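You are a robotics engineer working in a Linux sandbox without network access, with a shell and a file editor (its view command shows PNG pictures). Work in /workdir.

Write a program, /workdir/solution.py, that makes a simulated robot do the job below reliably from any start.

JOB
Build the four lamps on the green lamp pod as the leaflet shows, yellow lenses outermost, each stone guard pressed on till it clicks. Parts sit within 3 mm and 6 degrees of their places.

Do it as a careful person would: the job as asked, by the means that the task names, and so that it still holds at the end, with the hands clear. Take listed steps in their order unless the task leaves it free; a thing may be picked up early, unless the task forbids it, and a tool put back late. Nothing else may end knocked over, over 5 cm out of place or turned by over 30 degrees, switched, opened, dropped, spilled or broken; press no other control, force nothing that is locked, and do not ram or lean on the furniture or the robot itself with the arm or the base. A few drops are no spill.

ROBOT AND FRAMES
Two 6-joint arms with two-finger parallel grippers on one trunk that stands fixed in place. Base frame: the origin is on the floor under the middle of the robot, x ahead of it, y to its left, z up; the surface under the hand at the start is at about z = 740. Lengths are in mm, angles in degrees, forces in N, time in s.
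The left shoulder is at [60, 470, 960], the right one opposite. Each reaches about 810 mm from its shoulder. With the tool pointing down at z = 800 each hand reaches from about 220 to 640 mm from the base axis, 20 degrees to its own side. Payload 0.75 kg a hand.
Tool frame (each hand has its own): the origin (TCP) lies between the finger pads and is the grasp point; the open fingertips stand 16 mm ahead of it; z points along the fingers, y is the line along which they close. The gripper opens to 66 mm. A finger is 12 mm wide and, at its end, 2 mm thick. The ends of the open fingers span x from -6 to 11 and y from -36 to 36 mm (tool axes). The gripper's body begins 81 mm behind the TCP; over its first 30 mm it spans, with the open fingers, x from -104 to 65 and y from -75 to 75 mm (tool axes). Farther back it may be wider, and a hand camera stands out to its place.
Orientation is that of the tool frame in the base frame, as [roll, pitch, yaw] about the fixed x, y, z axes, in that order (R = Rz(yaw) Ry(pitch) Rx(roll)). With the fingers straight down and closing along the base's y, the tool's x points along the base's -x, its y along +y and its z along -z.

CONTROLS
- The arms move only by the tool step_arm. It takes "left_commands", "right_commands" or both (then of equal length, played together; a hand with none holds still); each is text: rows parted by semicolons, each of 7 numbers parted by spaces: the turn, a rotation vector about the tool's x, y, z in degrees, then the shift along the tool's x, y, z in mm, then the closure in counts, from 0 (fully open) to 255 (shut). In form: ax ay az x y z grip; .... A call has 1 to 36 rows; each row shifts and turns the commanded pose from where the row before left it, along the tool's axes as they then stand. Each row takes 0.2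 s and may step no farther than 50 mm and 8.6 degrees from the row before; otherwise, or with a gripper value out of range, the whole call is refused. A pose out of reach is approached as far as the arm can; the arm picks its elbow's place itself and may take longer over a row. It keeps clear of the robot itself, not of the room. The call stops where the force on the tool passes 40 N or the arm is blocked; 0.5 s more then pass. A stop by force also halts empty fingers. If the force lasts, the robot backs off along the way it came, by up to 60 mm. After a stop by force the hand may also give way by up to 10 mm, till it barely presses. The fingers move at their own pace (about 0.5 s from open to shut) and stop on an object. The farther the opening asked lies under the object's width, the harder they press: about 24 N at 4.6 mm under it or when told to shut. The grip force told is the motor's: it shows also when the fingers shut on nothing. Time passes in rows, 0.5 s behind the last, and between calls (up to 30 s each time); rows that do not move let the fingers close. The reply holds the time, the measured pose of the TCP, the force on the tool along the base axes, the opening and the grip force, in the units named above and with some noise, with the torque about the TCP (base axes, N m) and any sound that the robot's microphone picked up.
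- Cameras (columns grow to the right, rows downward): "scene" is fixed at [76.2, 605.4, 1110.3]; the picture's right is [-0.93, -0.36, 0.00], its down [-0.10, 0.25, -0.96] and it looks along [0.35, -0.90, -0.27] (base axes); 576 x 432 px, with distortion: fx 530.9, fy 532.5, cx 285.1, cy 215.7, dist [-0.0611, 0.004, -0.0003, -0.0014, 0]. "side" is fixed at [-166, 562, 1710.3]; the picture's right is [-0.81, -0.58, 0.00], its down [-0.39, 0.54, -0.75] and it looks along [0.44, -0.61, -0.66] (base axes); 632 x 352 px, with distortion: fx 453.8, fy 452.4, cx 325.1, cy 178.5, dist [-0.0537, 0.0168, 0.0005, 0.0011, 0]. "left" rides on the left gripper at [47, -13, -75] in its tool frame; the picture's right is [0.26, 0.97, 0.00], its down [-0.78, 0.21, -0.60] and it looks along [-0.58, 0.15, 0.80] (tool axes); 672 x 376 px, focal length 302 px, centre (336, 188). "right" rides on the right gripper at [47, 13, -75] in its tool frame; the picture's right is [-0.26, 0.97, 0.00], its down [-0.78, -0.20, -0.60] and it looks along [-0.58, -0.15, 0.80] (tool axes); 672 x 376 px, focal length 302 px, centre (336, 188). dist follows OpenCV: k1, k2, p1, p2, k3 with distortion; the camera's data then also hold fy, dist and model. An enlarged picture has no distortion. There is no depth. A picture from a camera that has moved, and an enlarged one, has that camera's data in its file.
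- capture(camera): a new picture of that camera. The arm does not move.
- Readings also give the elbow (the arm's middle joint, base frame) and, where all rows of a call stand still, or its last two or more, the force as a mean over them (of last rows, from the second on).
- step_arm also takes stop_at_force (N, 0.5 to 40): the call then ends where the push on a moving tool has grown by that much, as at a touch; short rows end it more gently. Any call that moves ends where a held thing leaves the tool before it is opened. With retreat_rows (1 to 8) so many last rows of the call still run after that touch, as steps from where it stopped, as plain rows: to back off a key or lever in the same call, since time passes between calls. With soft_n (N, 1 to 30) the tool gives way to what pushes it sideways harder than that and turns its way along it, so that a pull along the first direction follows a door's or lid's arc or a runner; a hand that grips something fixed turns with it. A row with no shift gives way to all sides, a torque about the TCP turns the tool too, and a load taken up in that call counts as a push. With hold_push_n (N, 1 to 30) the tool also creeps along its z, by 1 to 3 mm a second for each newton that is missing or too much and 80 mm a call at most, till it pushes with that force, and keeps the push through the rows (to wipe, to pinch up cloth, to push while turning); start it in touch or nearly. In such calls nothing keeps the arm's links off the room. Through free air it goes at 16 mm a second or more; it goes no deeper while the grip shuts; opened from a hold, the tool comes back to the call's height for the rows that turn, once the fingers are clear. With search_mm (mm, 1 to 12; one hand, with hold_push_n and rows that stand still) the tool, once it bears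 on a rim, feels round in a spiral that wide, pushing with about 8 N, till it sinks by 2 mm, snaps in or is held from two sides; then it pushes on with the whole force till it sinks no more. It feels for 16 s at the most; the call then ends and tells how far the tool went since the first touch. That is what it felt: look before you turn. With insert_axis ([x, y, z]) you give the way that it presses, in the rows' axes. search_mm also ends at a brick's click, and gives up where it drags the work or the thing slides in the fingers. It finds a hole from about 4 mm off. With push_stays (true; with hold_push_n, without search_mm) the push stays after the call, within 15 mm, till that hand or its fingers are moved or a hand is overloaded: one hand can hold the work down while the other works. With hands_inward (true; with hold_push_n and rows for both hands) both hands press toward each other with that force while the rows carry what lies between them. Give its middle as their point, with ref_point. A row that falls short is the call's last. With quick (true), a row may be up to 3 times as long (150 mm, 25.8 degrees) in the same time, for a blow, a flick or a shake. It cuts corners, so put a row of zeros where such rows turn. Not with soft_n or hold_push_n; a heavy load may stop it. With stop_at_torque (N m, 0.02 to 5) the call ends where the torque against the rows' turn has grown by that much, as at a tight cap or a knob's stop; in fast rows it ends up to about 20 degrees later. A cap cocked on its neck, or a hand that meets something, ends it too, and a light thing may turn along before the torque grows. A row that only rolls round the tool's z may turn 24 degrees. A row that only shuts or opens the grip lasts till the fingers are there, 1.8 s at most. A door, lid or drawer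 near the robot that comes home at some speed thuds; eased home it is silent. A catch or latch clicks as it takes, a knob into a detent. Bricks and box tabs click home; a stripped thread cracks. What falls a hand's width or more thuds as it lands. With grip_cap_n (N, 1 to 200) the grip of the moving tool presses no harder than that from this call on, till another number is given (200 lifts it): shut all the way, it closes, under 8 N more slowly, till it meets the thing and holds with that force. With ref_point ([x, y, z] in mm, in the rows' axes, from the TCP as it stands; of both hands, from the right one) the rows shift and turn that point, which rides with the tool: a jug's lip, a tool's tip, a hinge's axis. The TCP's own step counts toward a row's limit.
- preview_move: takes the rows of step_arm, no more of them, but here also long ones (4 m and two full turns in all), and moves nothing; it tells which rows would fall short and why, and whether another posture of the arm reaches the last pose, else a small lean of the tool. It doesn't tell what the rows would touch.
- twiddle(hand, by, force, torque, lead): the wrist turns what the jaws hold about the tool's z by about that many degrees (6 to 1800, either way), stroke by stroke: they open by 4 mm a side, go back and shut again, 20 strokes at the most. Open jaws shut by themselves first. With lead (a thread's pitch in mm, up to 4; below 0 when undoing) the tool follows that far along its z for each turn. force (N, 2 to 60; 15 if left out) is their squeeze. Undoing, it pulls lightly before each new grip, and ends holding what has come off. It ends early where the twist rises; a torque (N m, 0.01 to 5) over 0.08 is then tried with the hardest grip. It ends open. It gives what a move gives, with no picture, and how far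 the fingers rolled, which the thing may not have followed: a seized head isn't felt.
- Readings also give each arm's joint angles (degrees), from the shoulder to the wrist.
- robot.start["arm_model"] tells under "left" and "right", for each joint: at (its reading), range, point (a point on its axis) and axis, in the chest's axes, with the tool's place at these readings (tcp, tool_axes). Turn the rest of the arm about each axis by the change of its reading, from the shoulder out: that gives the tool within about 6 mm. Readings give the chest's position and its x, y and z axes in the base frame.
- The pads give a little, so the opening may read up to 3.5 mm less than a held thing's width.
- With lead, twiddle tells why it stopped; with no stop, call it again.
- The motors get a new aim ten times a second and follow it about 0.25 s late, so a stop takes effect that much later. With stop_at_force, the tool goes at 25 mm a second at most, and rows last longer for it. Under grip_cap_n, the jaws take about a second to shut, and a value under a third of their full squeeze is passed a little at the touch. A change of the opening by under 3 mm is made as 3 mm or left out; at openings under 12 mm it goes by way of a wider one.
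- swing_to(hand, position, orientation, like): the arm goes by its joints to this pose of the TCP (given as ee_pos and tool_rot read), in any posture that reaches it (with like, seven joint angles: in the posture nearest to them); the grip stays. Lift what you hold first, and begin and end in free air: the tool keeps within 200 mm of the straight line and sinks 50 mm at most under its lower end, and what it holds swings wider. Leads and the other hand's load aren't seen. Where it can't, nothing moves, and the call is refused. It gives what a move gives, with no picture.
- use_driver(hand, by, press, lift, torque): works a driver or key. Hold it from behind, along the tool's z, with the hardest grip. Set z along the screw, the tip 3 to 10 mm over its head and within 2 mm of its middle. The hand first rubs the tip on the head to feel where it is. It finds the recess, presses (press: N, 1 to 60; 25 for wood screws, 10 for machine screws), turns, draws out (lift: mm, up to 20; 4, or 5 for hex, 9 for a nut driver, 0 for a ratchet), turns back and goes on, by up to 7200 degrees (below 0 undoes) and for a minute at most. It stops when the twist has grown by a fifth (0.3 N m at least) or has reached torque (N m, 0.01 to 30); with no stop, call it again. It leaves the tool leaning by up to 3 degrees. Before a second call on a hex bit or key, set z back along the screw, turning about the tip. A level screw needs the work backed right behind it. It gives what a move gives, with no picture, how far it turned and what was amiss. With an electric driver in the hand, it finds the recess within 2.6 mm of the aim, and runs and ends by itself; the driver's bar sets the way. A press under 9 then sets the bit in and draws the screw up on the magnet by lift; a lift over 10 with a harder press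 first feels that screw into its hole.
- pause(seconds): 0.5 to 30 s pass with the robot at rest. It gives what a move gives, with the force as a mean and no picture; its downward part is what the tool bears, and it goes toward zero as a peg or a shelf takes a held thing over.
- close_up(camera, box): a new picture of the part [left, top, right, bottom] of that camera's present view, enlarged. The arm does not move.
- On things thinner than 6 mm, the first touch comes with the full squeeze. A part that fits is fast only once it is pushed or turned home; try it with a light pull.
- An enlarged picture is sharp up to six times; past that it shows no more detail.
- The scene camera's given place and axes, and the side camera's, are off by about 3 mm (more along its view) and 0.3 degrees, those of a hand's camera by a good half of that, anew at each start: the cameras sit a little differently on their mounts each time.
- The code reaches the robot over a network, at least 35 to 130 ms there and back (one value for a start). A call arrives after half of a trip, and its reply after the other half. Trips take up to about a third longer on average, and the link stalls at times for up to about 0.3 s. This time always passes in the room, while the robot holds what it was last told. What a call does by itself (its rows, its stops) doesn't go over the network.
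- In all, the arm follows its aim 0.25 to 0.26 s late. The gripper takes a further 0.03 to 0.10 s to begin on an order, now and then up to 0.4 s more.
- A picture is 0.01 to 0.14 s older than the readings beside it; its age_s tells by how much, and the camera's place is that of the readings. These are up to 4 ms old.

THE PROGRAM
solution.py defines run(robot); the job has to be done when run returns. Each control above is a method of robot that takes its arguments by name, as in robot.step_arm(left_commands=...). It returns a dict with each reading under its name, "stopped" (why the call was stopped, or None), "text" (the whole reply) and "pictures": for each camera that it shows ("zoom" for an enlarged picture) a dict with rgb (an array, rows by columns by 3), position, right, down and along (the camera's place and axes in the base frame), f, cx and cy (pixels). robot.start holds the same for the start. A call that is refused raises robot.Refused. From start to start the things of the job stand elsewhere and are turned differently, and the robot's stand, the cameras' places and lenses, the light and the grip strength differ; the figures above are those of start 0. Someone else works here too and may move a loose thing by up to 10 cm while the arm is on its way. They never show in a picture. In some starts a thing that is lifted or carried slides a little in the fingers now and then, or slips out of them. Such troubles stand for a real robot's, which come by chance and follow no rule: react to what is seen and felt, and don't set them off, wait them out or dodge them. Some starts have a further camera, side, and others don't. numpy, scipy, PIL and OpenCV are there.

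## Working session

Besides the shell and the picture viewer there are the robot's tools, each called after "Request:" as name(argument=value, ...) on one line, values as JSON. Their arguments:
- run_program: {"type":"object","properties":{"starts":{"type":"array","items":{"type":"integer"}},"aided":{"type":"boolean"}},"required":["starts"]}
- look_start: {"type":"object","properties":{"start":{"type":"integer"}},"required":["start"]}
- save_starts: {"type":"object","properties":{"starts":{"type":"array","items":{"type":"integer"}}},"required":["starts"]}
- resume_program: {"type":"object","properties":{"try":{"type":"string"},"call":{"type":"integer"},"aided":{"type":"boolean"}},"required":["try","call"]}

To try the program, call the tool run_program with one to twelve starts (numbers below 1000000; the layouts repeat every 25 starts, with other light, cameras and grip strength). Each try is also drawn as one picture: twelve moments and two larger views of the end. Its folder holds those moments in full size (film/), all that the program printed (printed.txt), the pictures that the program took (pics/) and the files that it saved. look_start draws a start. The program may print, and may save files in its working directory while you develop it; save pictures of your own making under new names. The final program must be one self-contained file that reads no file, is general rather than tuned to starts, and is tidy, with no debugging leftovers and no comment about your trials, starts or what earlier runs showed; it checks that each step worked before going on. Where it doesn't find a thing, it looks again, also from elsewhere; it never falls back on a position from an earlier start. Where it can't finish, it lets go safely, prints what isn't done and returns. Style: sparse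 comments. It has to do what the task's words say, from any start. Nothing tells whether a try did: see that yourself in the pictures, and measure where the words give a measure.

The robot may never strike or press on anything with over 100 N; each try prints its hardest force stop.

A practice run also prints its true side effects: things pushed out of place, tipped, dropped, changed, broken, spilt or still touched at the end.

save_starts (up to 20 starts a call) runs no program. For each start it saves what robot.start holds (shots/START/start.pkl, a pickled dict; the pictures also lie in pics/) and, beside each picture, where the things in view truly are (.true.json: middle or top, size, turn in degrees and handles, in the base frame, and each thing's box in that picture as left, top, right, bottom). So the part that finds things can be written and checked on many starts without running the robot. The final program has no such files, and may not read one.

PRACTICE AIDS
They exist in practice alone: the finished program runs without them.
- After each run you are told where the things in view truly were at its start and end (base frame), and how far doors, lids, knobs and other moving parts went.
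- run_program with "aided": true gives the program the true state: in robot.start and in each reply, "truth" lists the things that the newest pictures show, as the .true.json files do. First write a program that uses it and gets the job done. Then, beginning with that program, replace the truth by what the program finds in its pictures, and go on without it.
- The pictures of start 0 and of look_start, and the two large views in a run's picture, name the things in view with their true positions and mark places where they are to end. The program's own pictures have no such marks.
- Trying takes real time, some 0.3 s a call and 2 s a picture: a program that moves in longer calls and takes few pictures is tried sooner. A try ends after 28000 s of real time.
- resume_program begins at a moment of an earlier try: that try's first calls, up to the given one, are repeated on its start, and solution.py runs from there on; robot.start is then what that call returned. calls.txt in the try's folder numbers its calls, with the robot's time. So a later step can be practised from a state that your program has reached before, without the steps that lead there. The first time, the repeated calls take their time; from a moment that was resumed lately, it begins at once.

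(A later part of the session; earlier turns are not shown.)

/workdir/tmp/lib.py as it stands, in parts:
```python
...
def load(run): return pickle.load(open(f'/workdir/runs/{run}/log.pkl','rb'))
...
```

```bash
cd /workdir && cat dev/e0.py dev/e7.py dev/e8.py dev/e9.py; cat tmp/lib.py tmp/s4.py tmp/m.py; ls runs shots | head -120
```

```text
def calibrate(A):
    pod = None
    for x in (520, 600, 440, 680):
        A.go(A.viewpoint([x, -160, POD_TOP], 340, 0, 8), hold=3)
        v = A.look()
        m = A.measure_mount(v)
        if m.cover > .6: A.mount = inv(m.local); v.mount = A.mount; v.pose = A.pose @ A.mount
        v.hide_fingers(); f = find_pod(v); keep('pod0', v)
        if f: break
    A.note_pod(v, f); pod = A.calibrate(frame([*f.p[:2], POD_TOP]), True)
    for d, az, lean in ((260, -15, 15), (230, 25, 10), (240, 55, 20), (170, 40, 32), (170, 10, 20), (300, 30, -5)):
        T = A.viewpoint(pod[:3, 3], d, az, lean)
        if A.margin(T) < 2: print('skip', d, az, lean); continue
        A.go(T, hold=3); v = A.look(pod[:3, 3], d / 150); v.hide_fingers(); keep('pod', v, pod=pod)
        prior = inv(v.pose) @ pod
        f = v.fit(POD, prior, [10, 10, 10, 3, 3, 3], v.search(POD, prior, grid((20, 1), (20, 1))))
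        print('pod', untwist(inv(pod) @ f.world), round(f.cover, 2), round(f.seen, 2))
        if f.cover > .6: A.note_pod(v, f); pod = A.calibrate(pod, True)
    print(A.model[:6], untwist(pod))
    return pod

GRIP = {'reflector': (11.5, 2), 'yellow': (12.5, 1.5), 'white': (12.5, 1.5), 'guard': (9, 7)}
def grasp_pose(kind, p, az, lean):
    depth, gap = GRIP[kind]; R = attitude(az, lean)
    pad = np.array([3, 0, depth]); low = min((R @ ([x, 0, 15.7] - pad))[2] for x in (-1.3, 8.35))
    return frame(p + (gap - low) * UP - R @ pad, R)
N = [0]
def save(tag, v, *fits):
    N[0] += 1; cv2.imwrite('d%03d_%s.jpg' % (N[0], tag), draw(v, *fits))

def pick(A, kind, guess, lean):
    S = SHAPES[kind]; az = A.azimuth(guess)
    A.grip = int(255 * (1 - (2 * S.radius + 18) / 66))
    A.go(A.viewpoint(guess, 150, az, lean, 18), hold=3)
    v = A.look(guess, 2); v.hide_fingers(); prior = inv(v.pose) @ frame(guess)
    st = v.search(S, prior, grid((24, 1), (24, 1)))
    f = v.fit(S, st, [10, 10, 2, .7, .7, .01]); keep('see_' + kind, v, world=f.world); save('see_' + kind, v, f)
    print(kind, 'seen', untwist(f.world), round(f.cover, 2), round(f.seen, 2))
    G = grasp_pose(kind, np.r_[f.p[:2], TABLE], az, lean); up = S.height + 6 - GRIP[kind][1]
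    A.trace = []; A.settle(moved(G, up * UP), tolerance=1.2); print('  settle', *A.trace, A.lag)
    A.shift(-up * UP, step=6, hold=2); print('  down err', A.pose[:3, 3] - G[:3, 3], A.force)
    v = A.look(f.p, 2); v.hide_fingers(); f2 = v.fit(S, inv(v.pose) @ f.world, [3, 3, 2, .7, .7, .01]); keep('at_' + kind, v, world=f2.world); save('at_' + kind, v, f2)
    print('  at', untwist(f2.world), round(f2.cover, 2))
    A.open_to(0, 5); print('  grip', A.width, A.reply['right_grasp_force'], extra(A.reply))
    held = inv(A.pose) @ frame(f2.p, rot([0, 0, az])); held[1, 3] = 0
    A.shift(70 * UP, step=20, hold=2)
    v = A.look(apply(A.pose @ held, [0, 0, 0]), 2); v.hide_fingers(); h = see_held(v, S, held); keep('held_' + kind, v, world=h.world); save('held_' + kind, v, h)
    print('  held', untwist(inv(held) @ A.mount @ h.local), round(h.cover, 2), round(h.seen, 2), A.width, np.sqrt(np.diag(h.cov)))
    return A.mount @ h.local

def see_held(v, S, held):
    prior = inv(v.mount) @ held
    return v.fit(S, prior, [3, .7, 3, .7, 5, .01], v.search(S, prior, grid((4, .5), (0, 1), (4, .5), (0, 1), (6, 3))))

def place(A, kind, held, pod, k, lean, below, base, top, seat, err=(0, 0)):
    S = SHAPES[kind]; B = SOCKET if below is None else SHAPES[below]
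    c = apply(pod, [0, SOCKETS[k], 0]); az = A.azimuth(c)
    def pose(p): return frame(p, rot([0, 0, az])) @ inv(held)
    A.go(pose(c + (top + 28) * UP), hold=3)
    def both(tag, c):
        nonlocal held
        v = A.look(apply(A.pose @ held, [0, 0, -5]), 1.8); v.hide_fingers(); h = see_held(v, S, held); d = untwist(inv(held) @ A.mount @ h.local); held = A.mount @ h.local
        v.hide(apply(h.local, S.cloud), 3); prior = inv(v.pose) @ frame(c + base * UP)
        t = v.fit(B, prior, [3, 3, 1, .5, .5, .01], v.search(B, prior, grid((4, .5), (4, .5)))); keep(tag + kind, v, world=h.world, target=t.world, below=below); save(tag + kind, v, h, t)
        print('  ' + tag, 'held d', d, round(h.cover, 2), 'target', t.p - c - base * UP, round(t.cover, 2), round(t.seen, 2), 'rel', h.p - t.p, 'tilt %.1f' % tilt(h.world))
        return t.p - base * UP
    c = both('over_', c)
    e = rot([0, 0, az]) @ [*err, 0]
    A.trace = []; A.settle(pose(c + e + (top + 5) * UP), held[:3, 3], .6); print('  settle', *A.trace)
    both('hover_', c); f0 = A.force
    A.shift(-(top + 5 - seat + 4) * UP, step=3, hold=2); print('  down', apply(A.pose, held[:3, 3]) - c, A.force - f0, extra(A.reply))
    both('down_', c)
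    if kind == 'guard':
        for i in range(6):
            A.shift(-9 * UP, step=5, hold=2); print('  press', apply(A.pose, held[:3, 3]) - c, A.force - f0, A.width, extra(A.reply))
        both('pressed_', c)
        A.shift(50 * UP, step=12, hold=1); print('  relax', apply(A.pose, held[:3, 3]) - c, A.force - f0)
    A.open_to(2 * S.radius + 12); print('  open', extra(A.reply))
    A.shift(50 * UP, step=15, hold=2)
    v = A.look(c + seat * UP, 2); v.hide_fingers(); prior = inv(v.pose) @ frame(c + seat * UP)
    f = v.fit(S, prior, [3, 3, 3, 4, 4, .01], v.search(S, prior, grid((5, .5), (5, .5), (6, 1)))); keep('set_' + kind, v, world=f.world); save('set_' + kind, v, f)
    print('  set', f.p - c, 'tilt %.1f' % tilt(f.world), round(f.cover, 2))

import builtins
def quiet(f, *a, **k):
    p = builtins.print; builtins.print = lambda *a, **k: None
    try: return f(*a, **k)
    finally: builtins.print = p

BAND = np.array([.35, .8, .3, .1, .1, .3])
def rise(A, height):
    T, q0 = A.pose, A.q.copy(); out = []
    first = A.joints_for(moved(T, 8 * UP)) - q0
    usual = np.sign(A.joints_for(moved(T, rot([0, 0, A.azimuth(T[:3, 3])]) @ [4, 4, -4])) - q0)
    lag = A.lag + BAND * (np.clip(first / .2, -1, 1) - usual)
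    for h in (0, 2, 5, 9, 15, 25, height):
        out.append(A.chain.fk(A.joints_for(moved(T, h * UP)) + lag))
    A.send(out)

def see_held(v, S, held):
    prior = inv(v.mount) @ held
    steps = frame([0, 0, 6]) @ grid((3, .6), (0, 1), (3, .6), (0, 1), (30, 2.5)) @ frame([0, 0, -6])
    return v.fit(S, v.search(S, prior, steps), [3, .7, 3, .7, 5, .01])

def see_pod(A, pod, lean):
    A.go(A.viewpoint(pod[:3, 3], 200, A.azimuth(pod[:3, 3]), lean), hold=2); v = A.look(); v.hide_fingers(); prior = inv(v.pose) @ pod
    f = v.fit(POD, prior, [10, 10, .5, .3, .3, 5], v.search(POD, prior, grid((20, 1), (20, 1), (0, 1), (0, 1), (0, 1), (8, 1))))
    return frame([*f.p[:2], POD_TOP], rot([0, 0, rotvec(f.world[:3, :3])[2]]))

def regrasp(A, kind, p, lean):
    S = SHAPES[kind]; az = A.azimuth(p)
    G = grasp_pose(kind, p, az, lean); up = S.height + 6 - GRIP[kind][1]
    A.settle(moved(G, up * UP), tolerance=1.2); A.shift(-up * UP, step=6, hold=2); A.open_to(0, 5)
    held = inv(A.pose) @ frame(p, rot([0, 0, az])); held[1, 3] = 0
    rise(A, 50); return held

def trial(A, kind, held, c, below, base, top, seat, rin, theta, err, press=False):
    S = SHAPES[kind]; B = SOCKET if below is None else SHAPES[below]
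    az = A.azimuth(c); Z = rot([0, 0, az]); low = np.array([-rin, 0, 0]); Rt = Z @ rot([0, -theta, 0])
    def pose(p): return frame(p - Rt @ low, Rt) @ inv(held)
    A.go(pose(c + Z @ [-rin - 4, 0, top + 24]), hold=3)
    def both(tag, c, target=True):
        nonlocal held
        v = A.look(apply(A.pose @ held, [0, 0, -8]), 2); v.hide_fingers(); h = see_held(v, S, held); held = A.mount @ h.local
        v.hide(apply(h.local, S.cloud), 3); prior = inv(v.pose) @ frame(c + base * UP)
        t = v.fit(B, v.search(B, prior, grid((12, .5), (12, .5))), [3, 3, .7, .5, .5, .01]) if target else None
        keep(tag + kind, v, world=h.world, target=t and t.world, below=below); save(tag + kind, v, h, t)
        return h, t
    h, t = both('over_', c); dc = (t.p - base * UP - c) @ Z; c = t.p - base * UP
    wall = c + Z @ [-rin + .5 + err[0], err[1], top + err[2]]
    rel = lambda: (apply(A.pose @ held, low) - wall) @ Z
    if theta: path = [[-11, -3, 10], [-7, -1, 4], [-3.5, 0, -.5], [.3, 0, -4.3], [1, 0, -8]]
    else: path = [[-7, -3, 12], [-3.5, -1, 7], [-1.8, 0, 4], [-.7, 0, 1.5], [0, 0, -2], [0, 0, -5]]
    A.glide(A.aim_for(pose(wall + Z @ path[0]))); tr = [rel() - path[0]]; f0 = A.force
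    for p in path[1:]:
        d = p - rel(); d[2] = max(d[2], -6); A.shift(Z @ d, step=3, hold=1); tr.append(rel() - p)
    pt = held[:3, 3]; fs = []
    for i in range(8):
        left = (apply(A.pose, pt) - c)[2] - seat; fs.append((A.force - f0)[2])
        if left < 0 or fs[-1] > 7: break
        A.shift(Z @ [-.3 - .5 * max(rel()[0] - 1.5, 0), 0, -min(left + 1.5, 4)], step=3, hold=1)
    e0 = np.array(tr).T; e1 = rel(); fz = (A.force - f0)[2]; ex = extra(A.reply)
    print('   x', e0[0], 'y', e0[1], 'z', e0[2], 'f', np.array(fs))
    h2, _ = both('down_', c, False)
    if press:
        q0 = A.q.copy(); pt = apply(held, [0, 0, 10])
        for F in (4, 8, 12, 16, 20, 24, 28, 32):
            A.send([A.bearing(q0, pt, [0, 0, -F])], step=5, hold=2); print('  press', F, (apply(A.pose, held[:3, 3]) - c) @ Z, (A.force - f0) @ Z, A.width, extra(A.reply))
            if extra(A.reply): print(A.reply['text'])
        h3, _ = both('pressed_', c, False); print('  seen', (h3.p - c) @ Z, tilt(h3.world))
        A.send([A.bearing(A.q, pt, [0, 0, 0])], step=10, hold=2)
    A.open_to(2 * S.radius + 12); rise(A, 45)
    v = A.look(c + seat * UP, 2); v.hide_fingers(); prior = inv(v.pose) @ frame(c + seat * UP, Z)
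    f = v.fit(S, v.search(S, prior, grid((9, 1), (6, 1), (6, 1.5), (0, 1), (20, 5))), [3, 3, 3, 6, 6, .01]); keep('set_' + kind, v, world=f.world); save('set_' + kind, v, f)
    ok = f.p[2] - c[2] < seat + 2.5 and tilt(f.world) < 6
    print(kind, 'OK  ' if ok else 'FAIL', 'th', theta, 'err', err, 'dc', dc[:2], 'end', e1, 'tilt %.0f>%.0f' % (tilt(h.world), tilt(h2.world)), 'fz %.0f' % fz, 'set', (f.p - c) @ Z, '%.0f' % tilt(f.world), 'cov %.2f %.2f %.2f' % (h.cover, t.cover, f.cover), ex or '')
    return f.p, ok

def tamp(A, kind, p, seat):
    S = SHAPES[kind]; az = A.azimuth(p); Z = rot([0, 0, az]); R = attitude(az, 10); tip = np.array([3, 0, 15.7])
    A.open_to(0 if kind != 'guard' else 33)
    A.settle(frame(p + (S.height + 6) * UP - R @ tip, R), tip, 1); f0 = A.force
    for i in range(8):
        A.shift(Z @ [-.3, 0, -3.5], step=3, hold=1); print('    tamp', (apply(A.pose, tip) - p) @ Z, (A.force - f0)[2], extra(A.reply) or '')
        if (A.force - f0)[2] > 7: break
    rise(A, 45); A.open_to(50); c = np.r_[p[:2], POD_TOP]
    v = A.look(c + seat * UP, 2); v.hide_fingers(); prior = inv(v.pose) @ frame(c + seat * UP, Z)
    f = v.fit(S, v.search(S, prior, grid((9, 1), (6, 1), (6, 1.5), (0, 1), (20, 5))), [3, 3, 3, 6, 6, .01]); save('tamped_' + kind, v, f)
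    print('    tamped', (f.p - c) @ Z, '%.0f' % tilt(f.world), f.cover)
    return f.p, f.p[2] - c[2] < seat + 2.5 and tilt(f.world) < 6

def run(robot):
    R, L = Arm(robot, 'right'), Arm(robot, 'left')
    truth = robot.start['truth']; lean = 8; k = 1
    try:
        L.send([frame([250, 420, 900], attitude(0, 0))])
        pod = quiet(calibrate, R)
        px = [t['centre'][0] + 98 for t in truth if t['name'] == 'red terminal'][0]
        def nearest(name):
            truth = robot.capture(camera='side')['truth']
            t = min((t for t in truth if t['name'] == name and t['centre'][2] < 755), key=lambda t: abs(np.hypot(t['centre'][0] - 60, t['centre'][1] + 470) - 480))
            return apply(pod, [t['centre'][0] - px, t['centre'][1] + 160, -20])
        def fetch(kind, name):
            g = nearest(name); R.go(R.viewpoint(g, 150, R.azimuth(g), lean)); g = nearest(name)
            return quiet(pick, R, kind, g, lean), g
        c = apply(pod, [0, SOCKETS[k], 0])
        held, g = fetch('reflector', 'reflector')
        p, ok = trial(R, 'reflector', held, c, None, 0, 9, 0, 15, 0, (0, 0, 0)); c = np.r_[p[:2], POD_TOP]
        for kind, name, below, base, top, seat, rin, thetas in (('yellow', 'yellow lamp lens', 'reflector', 0, 13, 6.5, 15.5, (12,)), ('guard', 'stone guard', 'yellow', 6.5, 15.5, 3, 18, (0, 8))):
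            held, g = fetch(kind, name)
            T = [(th, e) for e in ((0, 0, 0), (0, 1, 0), (0, -1, 0), (0, 2, 0), (0, -2, 0), (1.5, 0, 0), (-1.5, 0, 0), (0, 0, 1.5), (0, 0, -1.5)) for th in thetas]
            for th, e in T:
                p, ok = trial(R, kind, held, c, below, base, top, seat, rin, th, e)
                if not ok:
                    p, ok = tamp(R, kind, p, seat)
                    if not ok: return
                c = np.r_[p[:2], POD_TOP]; held = regrasp(R, kind, p, lean)
            p, ok = trial(R, kind, held, c, below, base, top, seat, rin, thetas[kind == 'guard'], (0, 0, 0), kind == 'guard'); c = np.r_[p[:2], POD_TOP]
    finally:
        dump()
import builtins
def quiet(f, *a, **k):
    p = builtins.print; builtins.print = lambda *a, **k: None
    try: return f(*a, **k)
    finally: builtins.print = p

BAND = np.array([.35, .8, .3, .1, .1, .3])
def rise(A, height):
    T, q0 = A.pose, A.q.copy(); out = []
    first = A.joints_for(moved(T, 8 * UP)) - q0
    usual = np.sign(A.joints_for(moved(T, rot([0, 0, A.azimuth(T[:3, 3])]) @ [4, 4, -4])) - q0)
    lag = A.lag + BAND * (np.clip(first / .2, -1, 1) - usual)
    for h in (0, 2, 5, 9, 15, 25, height):
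        out.append(A.chain.fk(A.joints_for(moved(T, h * UP)) + lag))
    A.send(out)

def see_held(v, S, held):
    prior = inv(v.mount) @ held
    steps = frame([0, 0, 6]) @ grid((3, .6), (0, 1), (3, .6), (0, 1), (30, 2.5)) @ frame([0, 0, -6])
    return v.fit(S, v.search(S, prior, steps), [3, .7, 3, .7, 5, .01])

def see_pod(A, pod, lean):
    A.go(A.viewpoint(pod[:3, 3], 200, A.azimuth(pod[:3, 3]), lean), hold=2); v = A.look(); v.hide_fingers(); prior = inv(v.pose) @ pod
    f = v.fit(POD, prior, [10, 10, .5, .3, .3, 5], v.search(POD, prior, grid((20, 1), (20, 1), (0, 1), (0, 1), (0, 1), (8, 1))))
    return frame([*f.p[:2], POD_TOP], rot([0, 0, rotvec(f.world[:3, :3])[2]]))

def regrasp(A, kind, p, lean):
    S = SHAPES[kind]; az = A.azimuth(p)
    G = grasp_pose(kind, p, az, lean); up = S.height + 6 - GRIP[kind][1]
    A.settle(moved(G, up * UP), tolerance=1.2); A.shift(-up * UP, step=6, hold=2); A.open_to(0, 5)
    held = inv(A.pose) @ frame(p, rot([0, 0, az])); held[1, 3] = 0
    rise(A, 50); return held

def trial(A, kind, held, c, below, base, top, seat, rin, theta, err, press=False):
    S = SHAPES[kind]; B = SOCKET if below is None else SHAPES[below]
    az = A.azimuth(c); Z = rot([0, 0, az]); low = np.array([-rin, 0, 0]); Rt = Z @ rot([0, -theta, 0])
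    def pose(p): return frame(p - Rt @ low, Rt) @ inv(held)
    A.go(pose(c + Z @ [-rin - 4, 0, top + 24]), hold=3)
    def both(tag, c, target=True):
        nonlocal held
        v = A.look(apply(A.pose @ held, [0, 0, -8]), 2); v.hide_fingers(); h = see_held(v, S, held); held = A.mount @ h.local
        v.hide(apply(h.local, S.cloud), 3); prior = inv(v.pose) @ frame(c + base * UP)
        t = v.fit(B, v.search(B, prior, grid((12, .5), (12, .5))), [3, 3, .7, .5, .5, .01]) if target else None
        keep(tag + kind, v, world=h.world, target=t and t.world, below=below); save(tag + kind, v, h, t)
        return h, t
    h, t = both('over_', c); dc = (t.p - base * UP - c) @ Z; c = t.p - base * UP
    wall = c + Z @ [-rin + .5 + err[0], err[1], top + err[2]]
    rel = lambda: (apply(A.pose @ held, low) - wall) @ Z
    if theta: path = [[-11, -3, 10], [-7, -1, 4], [-3.5, 0, -.5], [.3, 0, -4.3]]
    else: path = [[-7, -3, 12], [-3.5, -1, 7], [-1.8, 0, 4], [-.7, 0, 1.5], [0, 0, -2]]
    A.glide(A.aim_for(pose(wall + Z @ path[0]))); tr = [rel() - path[0]]; f0 = A.force
    for p in path[1:]:
        d = p - rel(); d[2] = max(d[2], -6); A.shift(Z @ d, step=3, hold=1); tr.append(rel() - p)
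    pt = apply(held, [0, 0, 5]); fs = []; goal = c + (seat + 5) * UP
    A.lag = A.chain.ik(A.command, A.q) - A.q
    for i in range(8):
        d = goal - apply(A.pose, pt); left = -d[2]; fs.append((A.force - f0)[2]); tr.append(-d @ Z)
        if left < .3 and i: break
        d[2] = max(d[2], -4); d[:2] = np.clip(d[:2], -1, 1) * .5
        F = 4 if left < 4.5 and theta else 1.5 if left < 4.5 else 0
        A.send([A.bearing(A.joints_for(moved(A.pose, d)), pt, [0, 0, -F])], step=3, hold=1)
        if F and i and tr[-2][2] - tr[-1][2] < .4: break
    e0 = np.array(tr).T; e1 = rel(); fz = (A.force - f0)[2]; ex = extra(A.reply)
    print('   x', e0[0], 'y', e0[1], 'z', e0[2], 'f', np.array(fs))
    h2, _ = both('down_', c, False)
    if press:
        q0 = A.q.copy(); pt = apply(held, [0, 0, 10])
        for F in (4, 8, 12, 16, 20, 24, 28, 32):
            A.send([A.bearing(q0, pt, [0, 0, -F])], step=5, hold=2); print('  press', F, (apply(A.pose, held[:3, 3]) - c) @ Z, (A.force - f0) @ Z, A.width, extra(A.reply))
            if extra(A.reply): print(A.reply['text'][-300:]); break
        h3, _ = both('pressed_', c, False); print('  seen', (h3.p - c) @ Z, tilt(h3.world))
        A.send([A.bearing(A.q, pt, [0, 0, 0])], step=10, hold=2)
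    A.open_to(2 * S.radius + 12); rise(A, 45)
    v = A.look(c + seat * UP, 2); v.hide_fingers(); prior = inv(v.pose) @ frame(c + seat * UP, Z)
    f = v.fit(S, v.search(S, prior, grid((9, 1), (6, 1), (6, 1.5), (0, 1), (20, 5))), [3, 3, 3, 6, 6, .01]); keep('set_' + kind, v, world=f.world); save('set_' + kind, v, f)
    ok = f.p[2] - c[2] < seat + 2.5 and tilt(f.world) < 6
    print(kind, 'OK  ' if ok else 'FAIL', 'th', theta, 'err', err, 'dc', dc[:2], 'end', e1, 'tilt %.0f>%.0f' % (tilt(h.world), tilt(h2.world)), 'fz %.0f' % fz, 'set', (f.p - c) @ Z, '%.0f' % tilt(f.world), 'cov %.2f %.2f %.2f' % (h.cover, t.cover, f.cover), ex or '')
    return f.p, ok

def tamp(A, kind, p, seat):
    S = SHAPES[kind]; az = A.azimuth(p); Z = rot([0, 0, az]); R = attitude(az, 10); tip = np.array([3, 0, 15.7])
    A.open_to(0 if kind != 'guard' else 33)
    A.settle(frame(p + (S.height + 6) * UP - R @ tip, R), tip, 1); f0 = A.force
    for i in range(8):
        A.shift(Z @ [-.3, 0, -3.5], step=3, hold=1); print('    tamp', (apply(A.pose, tip) - p) @ Z, (A.force - f0)[2], extra(A.reply) or '')
        if (A.force - f0)[2] > 7: break
    rise(A, 45); A.open_to(50); c = np.r_[p[:2], POD_TOP]
    v = A.look(c + seat * UP, 2); v.hide_fingers(); prior = inv(v.pose) @ frame(c + seat * UP, Z)
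    f = v.fit(S, v.search(S, prior, grid((9, 1), (6, 1), (6, 1.5), (0, 1), (20, 5))), [3, 3, 3, 6, 6, .01]); save('tamped_' + kind, v, f)
    print('    tamped', (f.p - c) @ Z, '%.0f' % tilt(f.world), f.cover)
    return f.p, f.p[2] - c[2] < seat + 2.5 and tilt(f.world) < 6

def run(robot):
    R, L = Arm(robot, 'right'), Arm(robot, 'left')
    truth = robot.start['truth']; lean = 8; shift = np.zeros(3)
    try:
        L.send([frame([250, 420, 900], attitude(0, 0))])
        pod = quiet(calibrate, R)
        px = [t['centre'][0] + 98 for t in truth if t['name'] == 'red terminal'][0]
        def nearest(name):
            truth = robot.capture(camera='side')['truth']
            t = min((t for t in truth if t['name'] == name and t['centre'][2] < 755), key=lambda t: abs(np.hypot(t['centre'][0] - 60, t['centre'][1] + 470) - 480))
            return apply(pod, [t['centre'][0] - px, t['centre'][1] + 160, -20])
        def fetch(kind, name):
            g = nearest(name); R.go(R.viewpoint(g, 150, R.azimuth(g), lean)); g = nearest(name)
            return quiet(pick, R, kind, g, lean), g
        for kinds in (['reflector'] * 4, ['yellow', 'white', 'white', 'yellow'], ['guard'] * 4):
            for k in range(3):
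                kind = kinds[k]; name, below, base, top, seat, rin, th = {'reflector': ('reflector', None, 0, 9, 0, 15, 0), 'yellow': ('yellow lamp lens', 'reflector', 0, 13, 6.5, 15.5, 12),
                    'white': ('white lamp lens', 'reflector', 0, 13, 6.5, 15.5, 12), 'guard': ('stone guard', ['yellow', 'white', 'white'][k], 6.5, 15.5, 0, 18, 7)}[kind]
                lean = 10
                held, g = fetch(kind, name)
                c = apply(pod, [0, SOCKETS[k], 0]) + shift
                p, ok = trial(R, kind, held, c, below, base, top, seat, rin, th, (0, 0, 0), kind == 'guard'); shift[:2] += (p - c)[:2]; print('   pod shift', shift)
    finally:
        dump()
def vantage(A, target, distance, turn, lean, above):
    for k in range(11):
        T = A.viewpoint(target, distance + 25 * k, A.azimuth(target) + A.sign * turn * (1 - k / 10), lean + 2 * k, above)
        if A.margin(T) > 4: return T

def cal(A, pod):
    first = pod is None
    for x in (520, 620, 430):
        T = vantage(A, np.array([x, -160, POD_TOP]) if first else pod[:3, 3], 380, -30, 8, 20)
        A.grip = 0; A.go(T, hold=3)
        v = A.look(); m = A.measure_mount(v)
        if m.cover > .6: A.mount = inv(m.local); v.mount = A.mount; v.pose = A.pose @ A.mount
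        v.hide_fingers(); guess = find_pod(v); keep(A.side + 'pod0', v, guess=guess)
        if guess is not None: break
    if first: pod = frame([*guess[:2, 3], POD_TOP], guess[:3, :3])
    for i, (d, turn, lean) in enumerate(((0, 0, 0), (260, -45, 15), (230, -10, 10), (240, 20, 20), (170, 5, 32), (170, -25, 20), (300, -5, -5))):
        if i:
            T = vantage(A, pod[:3, 3], d, turn, lean, 21); guess = pod
            if T is None: print('skip'); continue
            A.go(T, hold=3)
        d = norm(apply(A.pose, A.mount[:3, 3]) - guess[:3, 3]); v = A.look(guess[:3, 3], d / 160); v.hide_fingers(); keep(A.side + 'pod', v, pod=guess)
        prior = inv(v.pose) @ guess
        f = v.fit(POD, v.search(POD, prior, grid((18, 1), (18, 1), (0, 1), (0, 1), (0, 1), (4 * (i == 0), 2))), [10, 10, 10, 3, 3, 3])
        LOG[-1]['res'] = (round(d), untwist(inv(guess) @ f.world), round(f.cover, 2), round(f.seen, 2))
        if f.cover > .6: A.note_pod(v, f); pod = A.calibrate(pod, first)
    return pod

def run(robot):
    R, L = Arm(robot, 'right'), Arm(robot, 'left')
    try:
        L.send([frame([250, 420, 900], attitude(0, 0))])
        pod = cal(R, None)
        xs = np.arange(235, pod[0, 3] + 130, 105)
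        for y, order in ((pod[1, 3] - 230, xs[::-1]), (pod[1, 3] + 120, xs)):
            for x in order:
                t = np.array([x, y, TABLE])
                for lean in np.arange(-13 + (x - 235) / 13, 45, 4):
                    T = R.viewpoint(t, 390, -15, lean, 23)
                    if R.margin(T) > 4: break
                R.go(T, hold=3); v = R.look(); keep('survey', v, pod=pod, lean=round(lean))
        R.go(frame([300, -470, 950], attitude(0, 0)))
        cal(L, pod)
        LOG.append(dict(tag='models', R=R.model, L=L.model, truth=robot.start.get('truth')))
    finally:
        dump()
import sys,glob
for f in ('a_geo','b_vis','c_arm','dbg'): exec(open(f'/workdir/dev/{f}.py').read())
sys.path[:0]=['/workdir/tmp']; from mont import tile
def load(run): return pickle.load(open(f'/workdir/runs/{run}/log.pkl','rb'))
def view(l,m=3):
    v=View(l['pic'],l['pose'],l['mount'],l['width'],l['q']); v.hide_fingers(m); return v
def crop(im,v,T,r=130):
    u=(v.project(apply(T,[0,0,8]))*2).astype(int); r=int(v.f/T[2,3]*27*2); im=cv2.copyMakeBorder(im,r,r,r,r,0); return im[u[1]:u[1]+2*r,u[0]:u[0]+2*r]
exec(open('/workdir/tmp/lib.py').read())
ims=[]
for r in sys.argv[2:]:
  for l in load(r):
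    if 'pic' in l and any(l['tag'].startswith(t) for t in sys.argv[1].split(',')):
        v=view(l); im=draw(v); cv2.putText(im,r[4:]+' '+l['tag']+' '+str(l.get('lean','')),(10,60),0,2,(255,255,255),4); ims.append(im); print(l['tag'],l['q'],v.pose[:3,3],l.get('res',''))
n=len(ims); cols=2 if n<=6 else 3 if n<=12 else 4; w=1920//cols if cols>2 else 800
cv2.imwrite('/workdir/tmp/a.png',tile(ims,cols,w,int(w*.56)))
import sys,glob; sys.path[:0]=['/workdir/tmp']
from mont import *
run=sys.argv[1]; fs=[]
for a in sys.argv[2:]: fs+=sorted(glob.glob(f'/workdir/runs/{run}/{a}'))
ims=[]
for f in fs:
    im=cv2.imread(f); cv2.putText(im,f.split('/')[-1][:-4],(8,im.shape[0]//14),0,im.shape[0]/500,(255,255,255),2); ims.append(im)
n=len(ims); cols=1 if n==1 else 2 if n<=6 else 3 if n<=12 else 4; w=[0,1344,800,600,480][cols]
cv2.imwrite('/workdir/tmp/a.png',tile(ims,cols,w,int(w*.56)))
runs:
002_start1
004_start2
005_start4
006_start4
006_start8
007_start4
007_start8
008_start29
008_start33
009_start4
010_start4
011_start4
012_start4
013_start4
014_start4
015_start4
016_start4
017_start4
018_start4
019_start12
019_start16
019_start18
019_start6
020_start12
020_start16
020_start6

shots:
0
1
10
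11
12
13
14
15
16
17
18
19
2
20
21
22
23
24
3
4
5
6
7
8
9
```

```bash
cd /workdir && python tmp/s4.py survey 020_start6 >/dev/null; ls shots/0 shots/0/pics; python - <<'E'
import json,glob
for s in (0,6):
    for f in glob.glob(f'/workdir/shots/{s}/pics/*side*.true.json')+glob.glob(f'/workdir/shots/{s}/pics/*scene*.true.json')[:0]:
        t=json.load(open(f))
        print(s, [ (x['name'],x.get('centre'),x.get('size')) for x in (t if isinstance(t,list) else t['things'])])
E
cat runs/020_start6/printed.txt | head -60
```

```text
shots/0:
pics
start.pkl

shots/0/pics:
000_left.json
000_left.png
000_left.true.json
000_right.json
000_right.png
000_right.true.json
000_scene.json
000_scene.png
000_scene.true.json
000_side.json
000_side.png
000_side.true.json
0 [('reflector', [334.0, -108.0, 746.0], [30.0, 30.0, 13.0]), ('yellow lamp lens', [446.0, -280.0, 746.0], [35.0, 35.0, 11.0]), ('reflector', [566.0, 116.0, 746.0], [30.0, 30.0, 13.0]), ('white lamp lens', [520.0, 15.0, 746.0], [35.0, 35.0, 11.0]), ('reflector', [414.0, -141.0, 746.0], [30.0, 30.0, 13.0]), ('white lamp lens', [410.0, -74.0, 746.0], [35.0, 35.0, 11.0]), ('reflector', [312.0, -298.0, 746.0], [30.0, 30.0, 13.0]), ('yellow lamp lens', [281.0, -38.0, 746.0], [35.0, 35.0, 11.0]), ('stone guard', [328.0, -222.0, 750.0], [42.0, 42.0, 21.0]), ('stone guard', [544.0, -373.0, 750.0], [42.0, 42.0, 21.0]), ('stone guard', [374.0, -447.0, 750.0], [42.0, 42.0, 21.0]), ('stone guard', [292.0, -161.0, 750.0], [42.0, 42.0, 21.0]), ('red terminal', [417.0, 145.0, 767.0], [23.0, 11.0, 38.0]), ('black terminal', [463.0, 145.0, 767.0], [23.0, 11.0, 38.0]), ('terminal board', [462.0, 145.0, 746.0], [60.0, 136.0, 12.0]), ('cell link', [509.0, 145.0, 766.0], [50.0, 11.0, 36.0])]
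6 [('reflector', [491.0, 31.0, 746.0], [30.0, 30.0, 13.0]), ('yellow lamp lens', [564.0, -13.0, 746.0], [35.0, 35.0, 11.0]), ('reflector', [460.0, -135.0, 746.0], [30.0, 30.0, 13.0]), ('white lamp lens', [423.0, 53.0, 746.0], [35.0, 35.0, 11.0]), ('reflector', [323.0, -239.0, 746.0], [30.0, 30.0, 13.0]), ('white lamp lens', [376.0, -156.0, 746.0], [35.0, 35.0, 11.0]), ('reflector', [351.0, -3.0, 746.0], [30.0, 30.0, 13.0]), ('yellow lamp lens', [441.0, -67.0, 746.0], [35.0, 35.0, 11.0]), ('stone guard', [421.0, -424.0, 750.0], [42.0, 42.0, 21.0]), ('stone guard', [308.0, -123.0, 750.0], [42.0, 42.0, 21.0]), ('stone guard', [431.0, -285.0, 750.0], [42.0, 42.0, 21.0]), ('stone guard', [554.0, -343.0, 750.0], [42.0, 42.0, 21.0]), ('red terminal', [467.0, 145.0, 767.0], [23.0, 11.0, 38.0]), ('green cell', [455.0, 227.0, 759.0], [23.0, 43.0, 23.0]), ('black terminal', [513.0, 145.0, 767.0], [23.0, 11.0, 38.0]), ('green cell', [455.0, 269.0, 759.0], [23.0, 43.0, 23.0])]
skip
```

View /workdir/tmp/a.png

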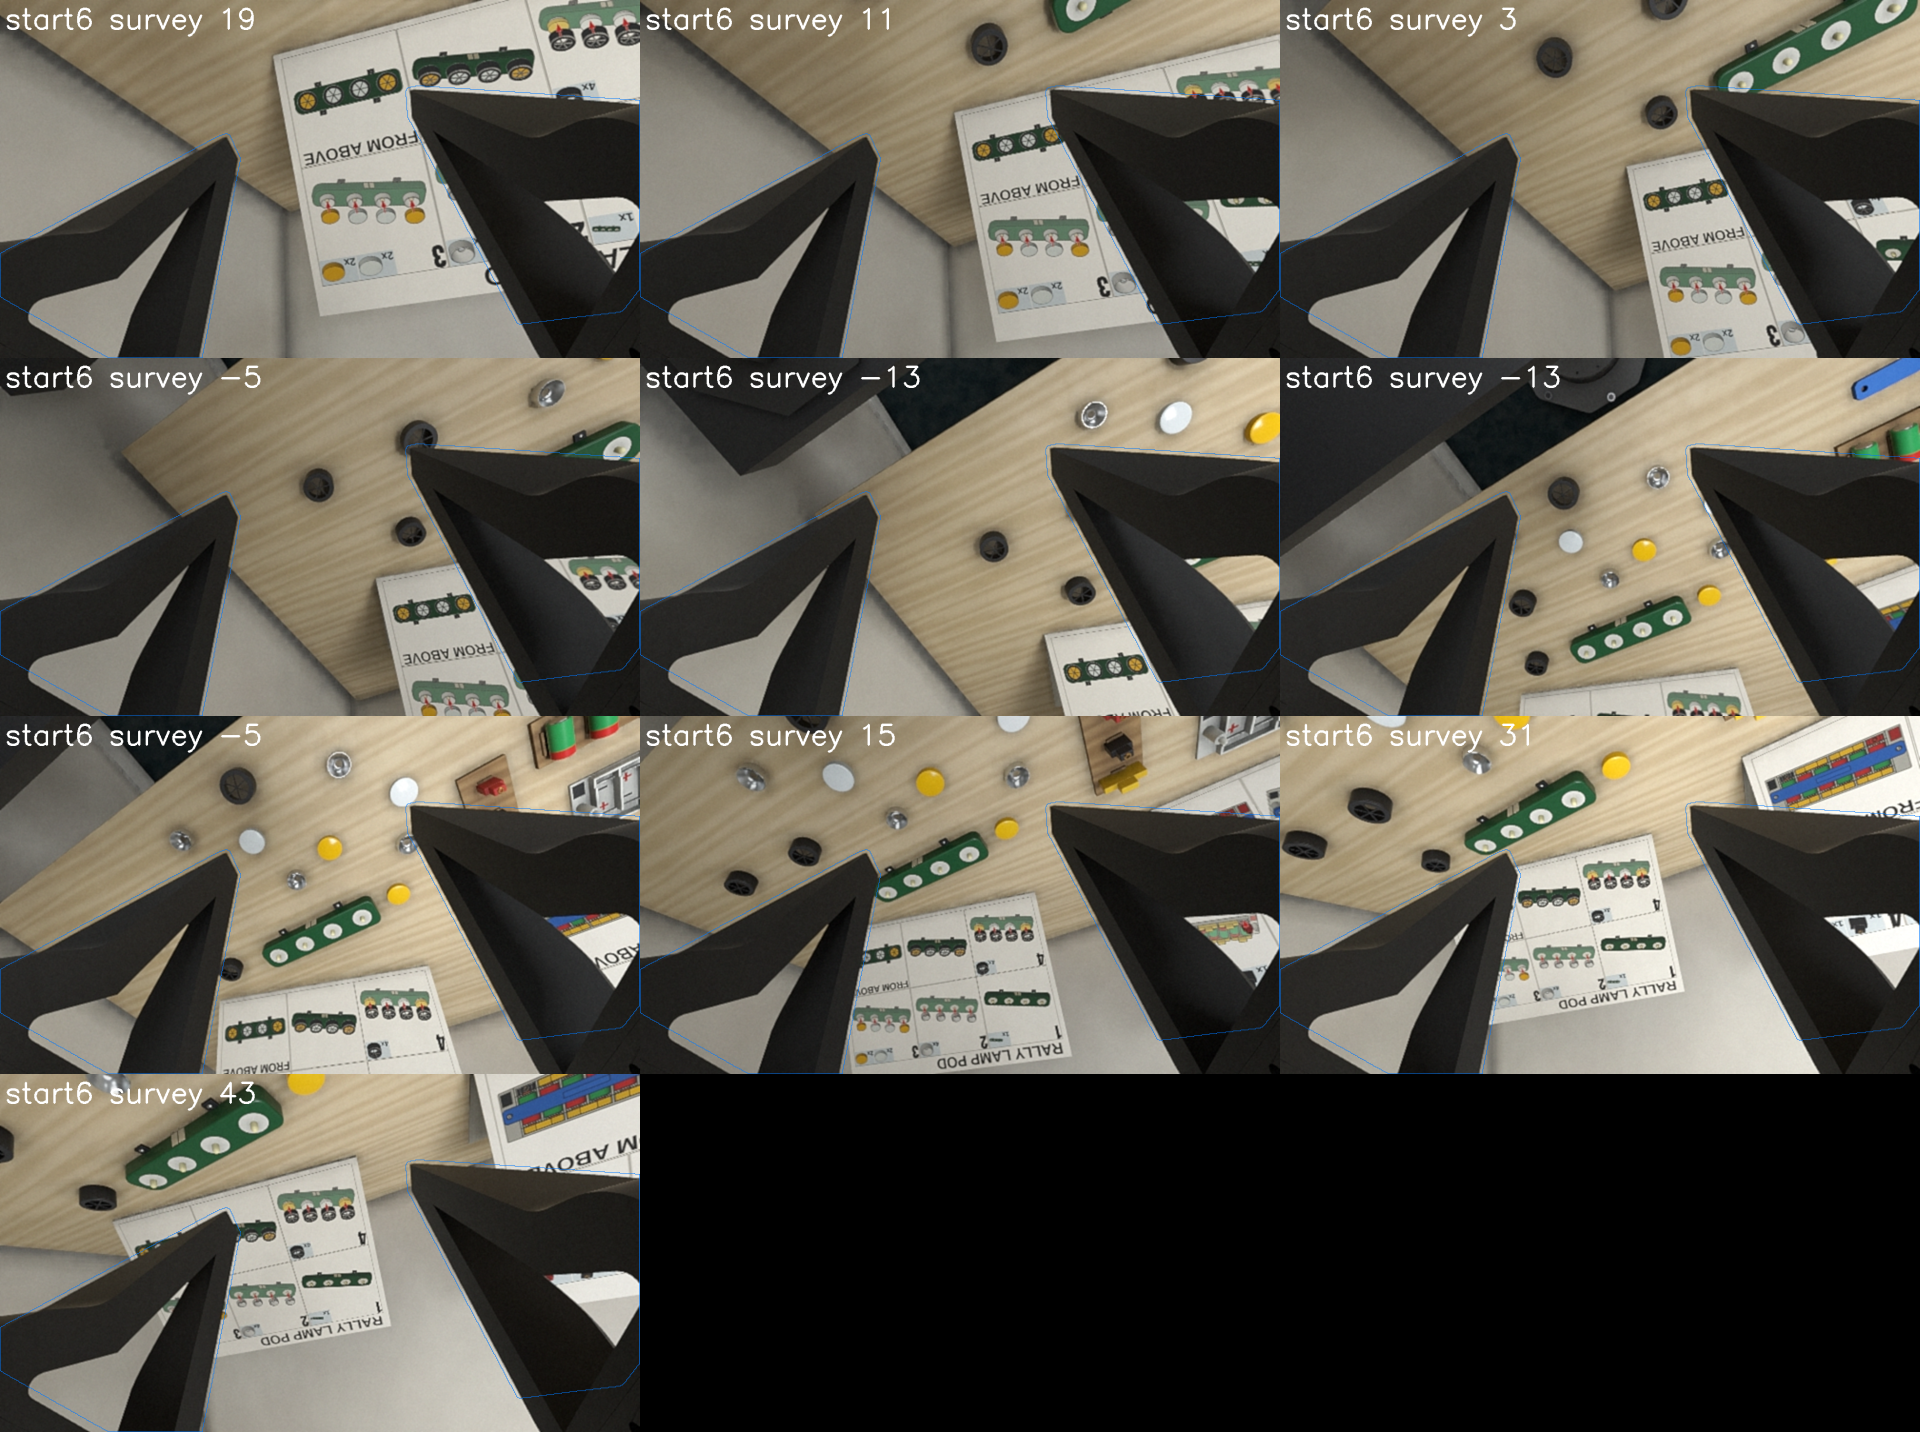

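View /workdir/start0/pics/000_side.png

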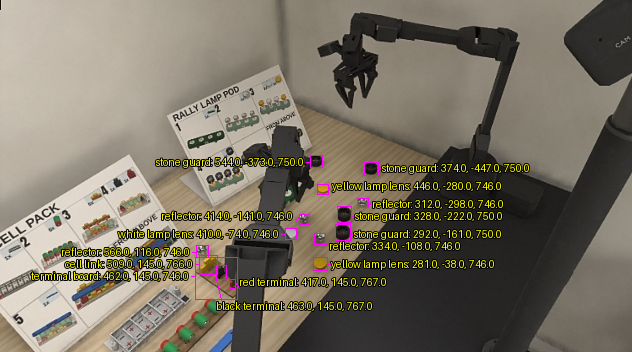

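```bash
cd /workdir && python - <<'E'
import json,glob,numpy as np,cv2
for s in range(25):
    T={}
    for f in glob.glob(f'shots/{s}/pics/*.true.json'):
        t=json.load(open(f))
        for x in (t if isinstance(t,list) else t['things']): T[(x['name'],tuple(x['centre']))]=x
    P=[k for k in T if k[0] in('reflector','yellow lamp lens','white lamp lens','stone guard')]
    px=[k[1][0]+98 for k in T if k[0]=='red terminal']
    pod=[k[1] for k in T if k[0]=='lamp pod']
    r=sorted(int(np.hypot(k[1][0]-60,k[1][1]+470)) for k in P)
    print(s,px,pod[:1],len(P),'r',r,'near',[(k[0][0],int(k[1][0]),int(k[1][1])) for k in P if k[1][0]<265], 'side' if glob.glob(f'shots/{s}/pics/*side*') else '')
ims=[cv2.resize(cv2.imread(f'shots/{s}/pics/000_scene.png'),(768,576)) for s in (0,5)]
im=cv2.imread('shots/0/pics/000_side.png')[0:150,290:440]; 
a=np.hstack(ims+[cv2.resize(im,(576,576),interpolation=cv2.INTER_CUBIC)])
cv2.imwrite('tmp/a.png',(255*(a/255.)**.6).astype(np.uint8))
E
```

```text
0 [515.0] [] 12 r [305, 314, 365, 386, 430, 454, 483, 485, 493, 528, 668, 774] near [] side
1 [465.0] [] 12 r [273, 294, 297, 380, 427, 443, 500, 522, 549, 574, 597, 652] near [('y', 240, 20), ('w', 214, -244), ('r', 260, 93), ('y', 256, -72)] side
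2 [465.0] [] 12 r [307, 344, 363, 391, 413, 451, 466, 560, 579, 615, 631, 662] near [('y', 222, -32), ('r', 214, 69)] side
3 [565.0] [(565.0, -160.0, 755.0)] 12 r [339, 402, 444, 510, 527, 534, 550, 550, 596, 625, 684, 697] near [] side
4 [515.0] [(515.0, -160.0, 755.0)] 12 r [246, 307, 355, 361, 396, 449, 455, 482, 518, 597, 602, 607] near [('w', 254, -165)] side
5 [565.0] [] 12 r [341, 388, 414, 447, 463, 508, 529, 554, 559, 597, 606, 724] near [] side
6 [565.0] [] 12 r [350, 363, 414, 426, 445, 510, 521, 550, 554, 636, 660, 680] near [] side
7 [565.0] [] 12 r [377, 412, 437, 474, 488, 518, 576, 585, 663, 671, 679, 760] near [] side
8 [565.0] [(565.0, -160.0, 755.0)] 12 r [300, 341, 374, 439, 442, 471, 510, 528, 530, 583, 615, 628] near [] side
9 [515.0] [(515.0, -160.0, 755.0)] 12 r [305, 314, 368, 407, 419, 472, 488, 539, 571, 625, 627, 688] near [] side
10 [515.0] [] 12 r [365, 386, 408, 418, 431, 442, 458, 499, 505, 565, 605, 610] near [('r', 254, -85)] side
11 [565.0] [] 12 r [277, 355, 379, 445, 456, 473, 493, 548, 569, 585, 636, 758] near [] side
12 [665.0] [(665.0, -160.0, 755.0)] 12 r [419, 422, 468, 514, 540, 544, 566, 578, 605, 648, 662, 746] near [] side
13 [565.0] [] 12 r [310, 375, 399, 468, 479, 495, 510, 569, 583, 642, 672, 677] near [] side
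14 [515.0] [] 12 r [292, 374, 391, 418, 452, 483, 518, 567, 589, 611, 655, 705] near [] side
15 [515.0] [] 12 r [274, 340, 361, 387, 391, 493, 499, 541, 598, 600, 616, 625] near [] side
16 [465.0] [] 12 r [275, 334, 346, 396, 418, 461, 470, 531, 539, 562, 621, 667] near [('r', 196, -74), ('r', 226, 43), ('w', 229, -167)] side
17 [465.0] [] 12 r [307, 323, 382, 385, 399, 431, 465, 474, 515, 551, 612, 645] near [('r', 225, 56), ('w', 255, -141)] side
18 [465.0] [] 12 r [210, 287, 323, 360, 362, 397, 414, 446, 446, 538, 540, 610] near [('r', 219, 47)] side
19 [565.0] [] 12 r [292, 349, 393, 412, 474, 491, 527, 548, 573, 633, 643, 692] near [] side
20 [565.0] [] 12 r [305, 373, 408, 420, 445, 484, 492, 512, 559, 580, 676, 708] near [] side
21 [515.0] [] 12 r [281, 383, 401, 430, 434, 481, 507, 519, 576, 609, 621, 705] near [] side
22 [565.0] [] 12 r [338, 345, 402, 424, 445, 461, 466, 503, 504, 542, 566, 704] near [] side
23 [515.0] [] 12 r [274, 380, 394, 420, 430, 456, 467, 485, 502, 563, 582, 705] near [] side
24 [515.0] [] 12 r [251, 275, 338, 417, 438, 443, 484, 506, 528, 535, 587, 671] near [] side
```

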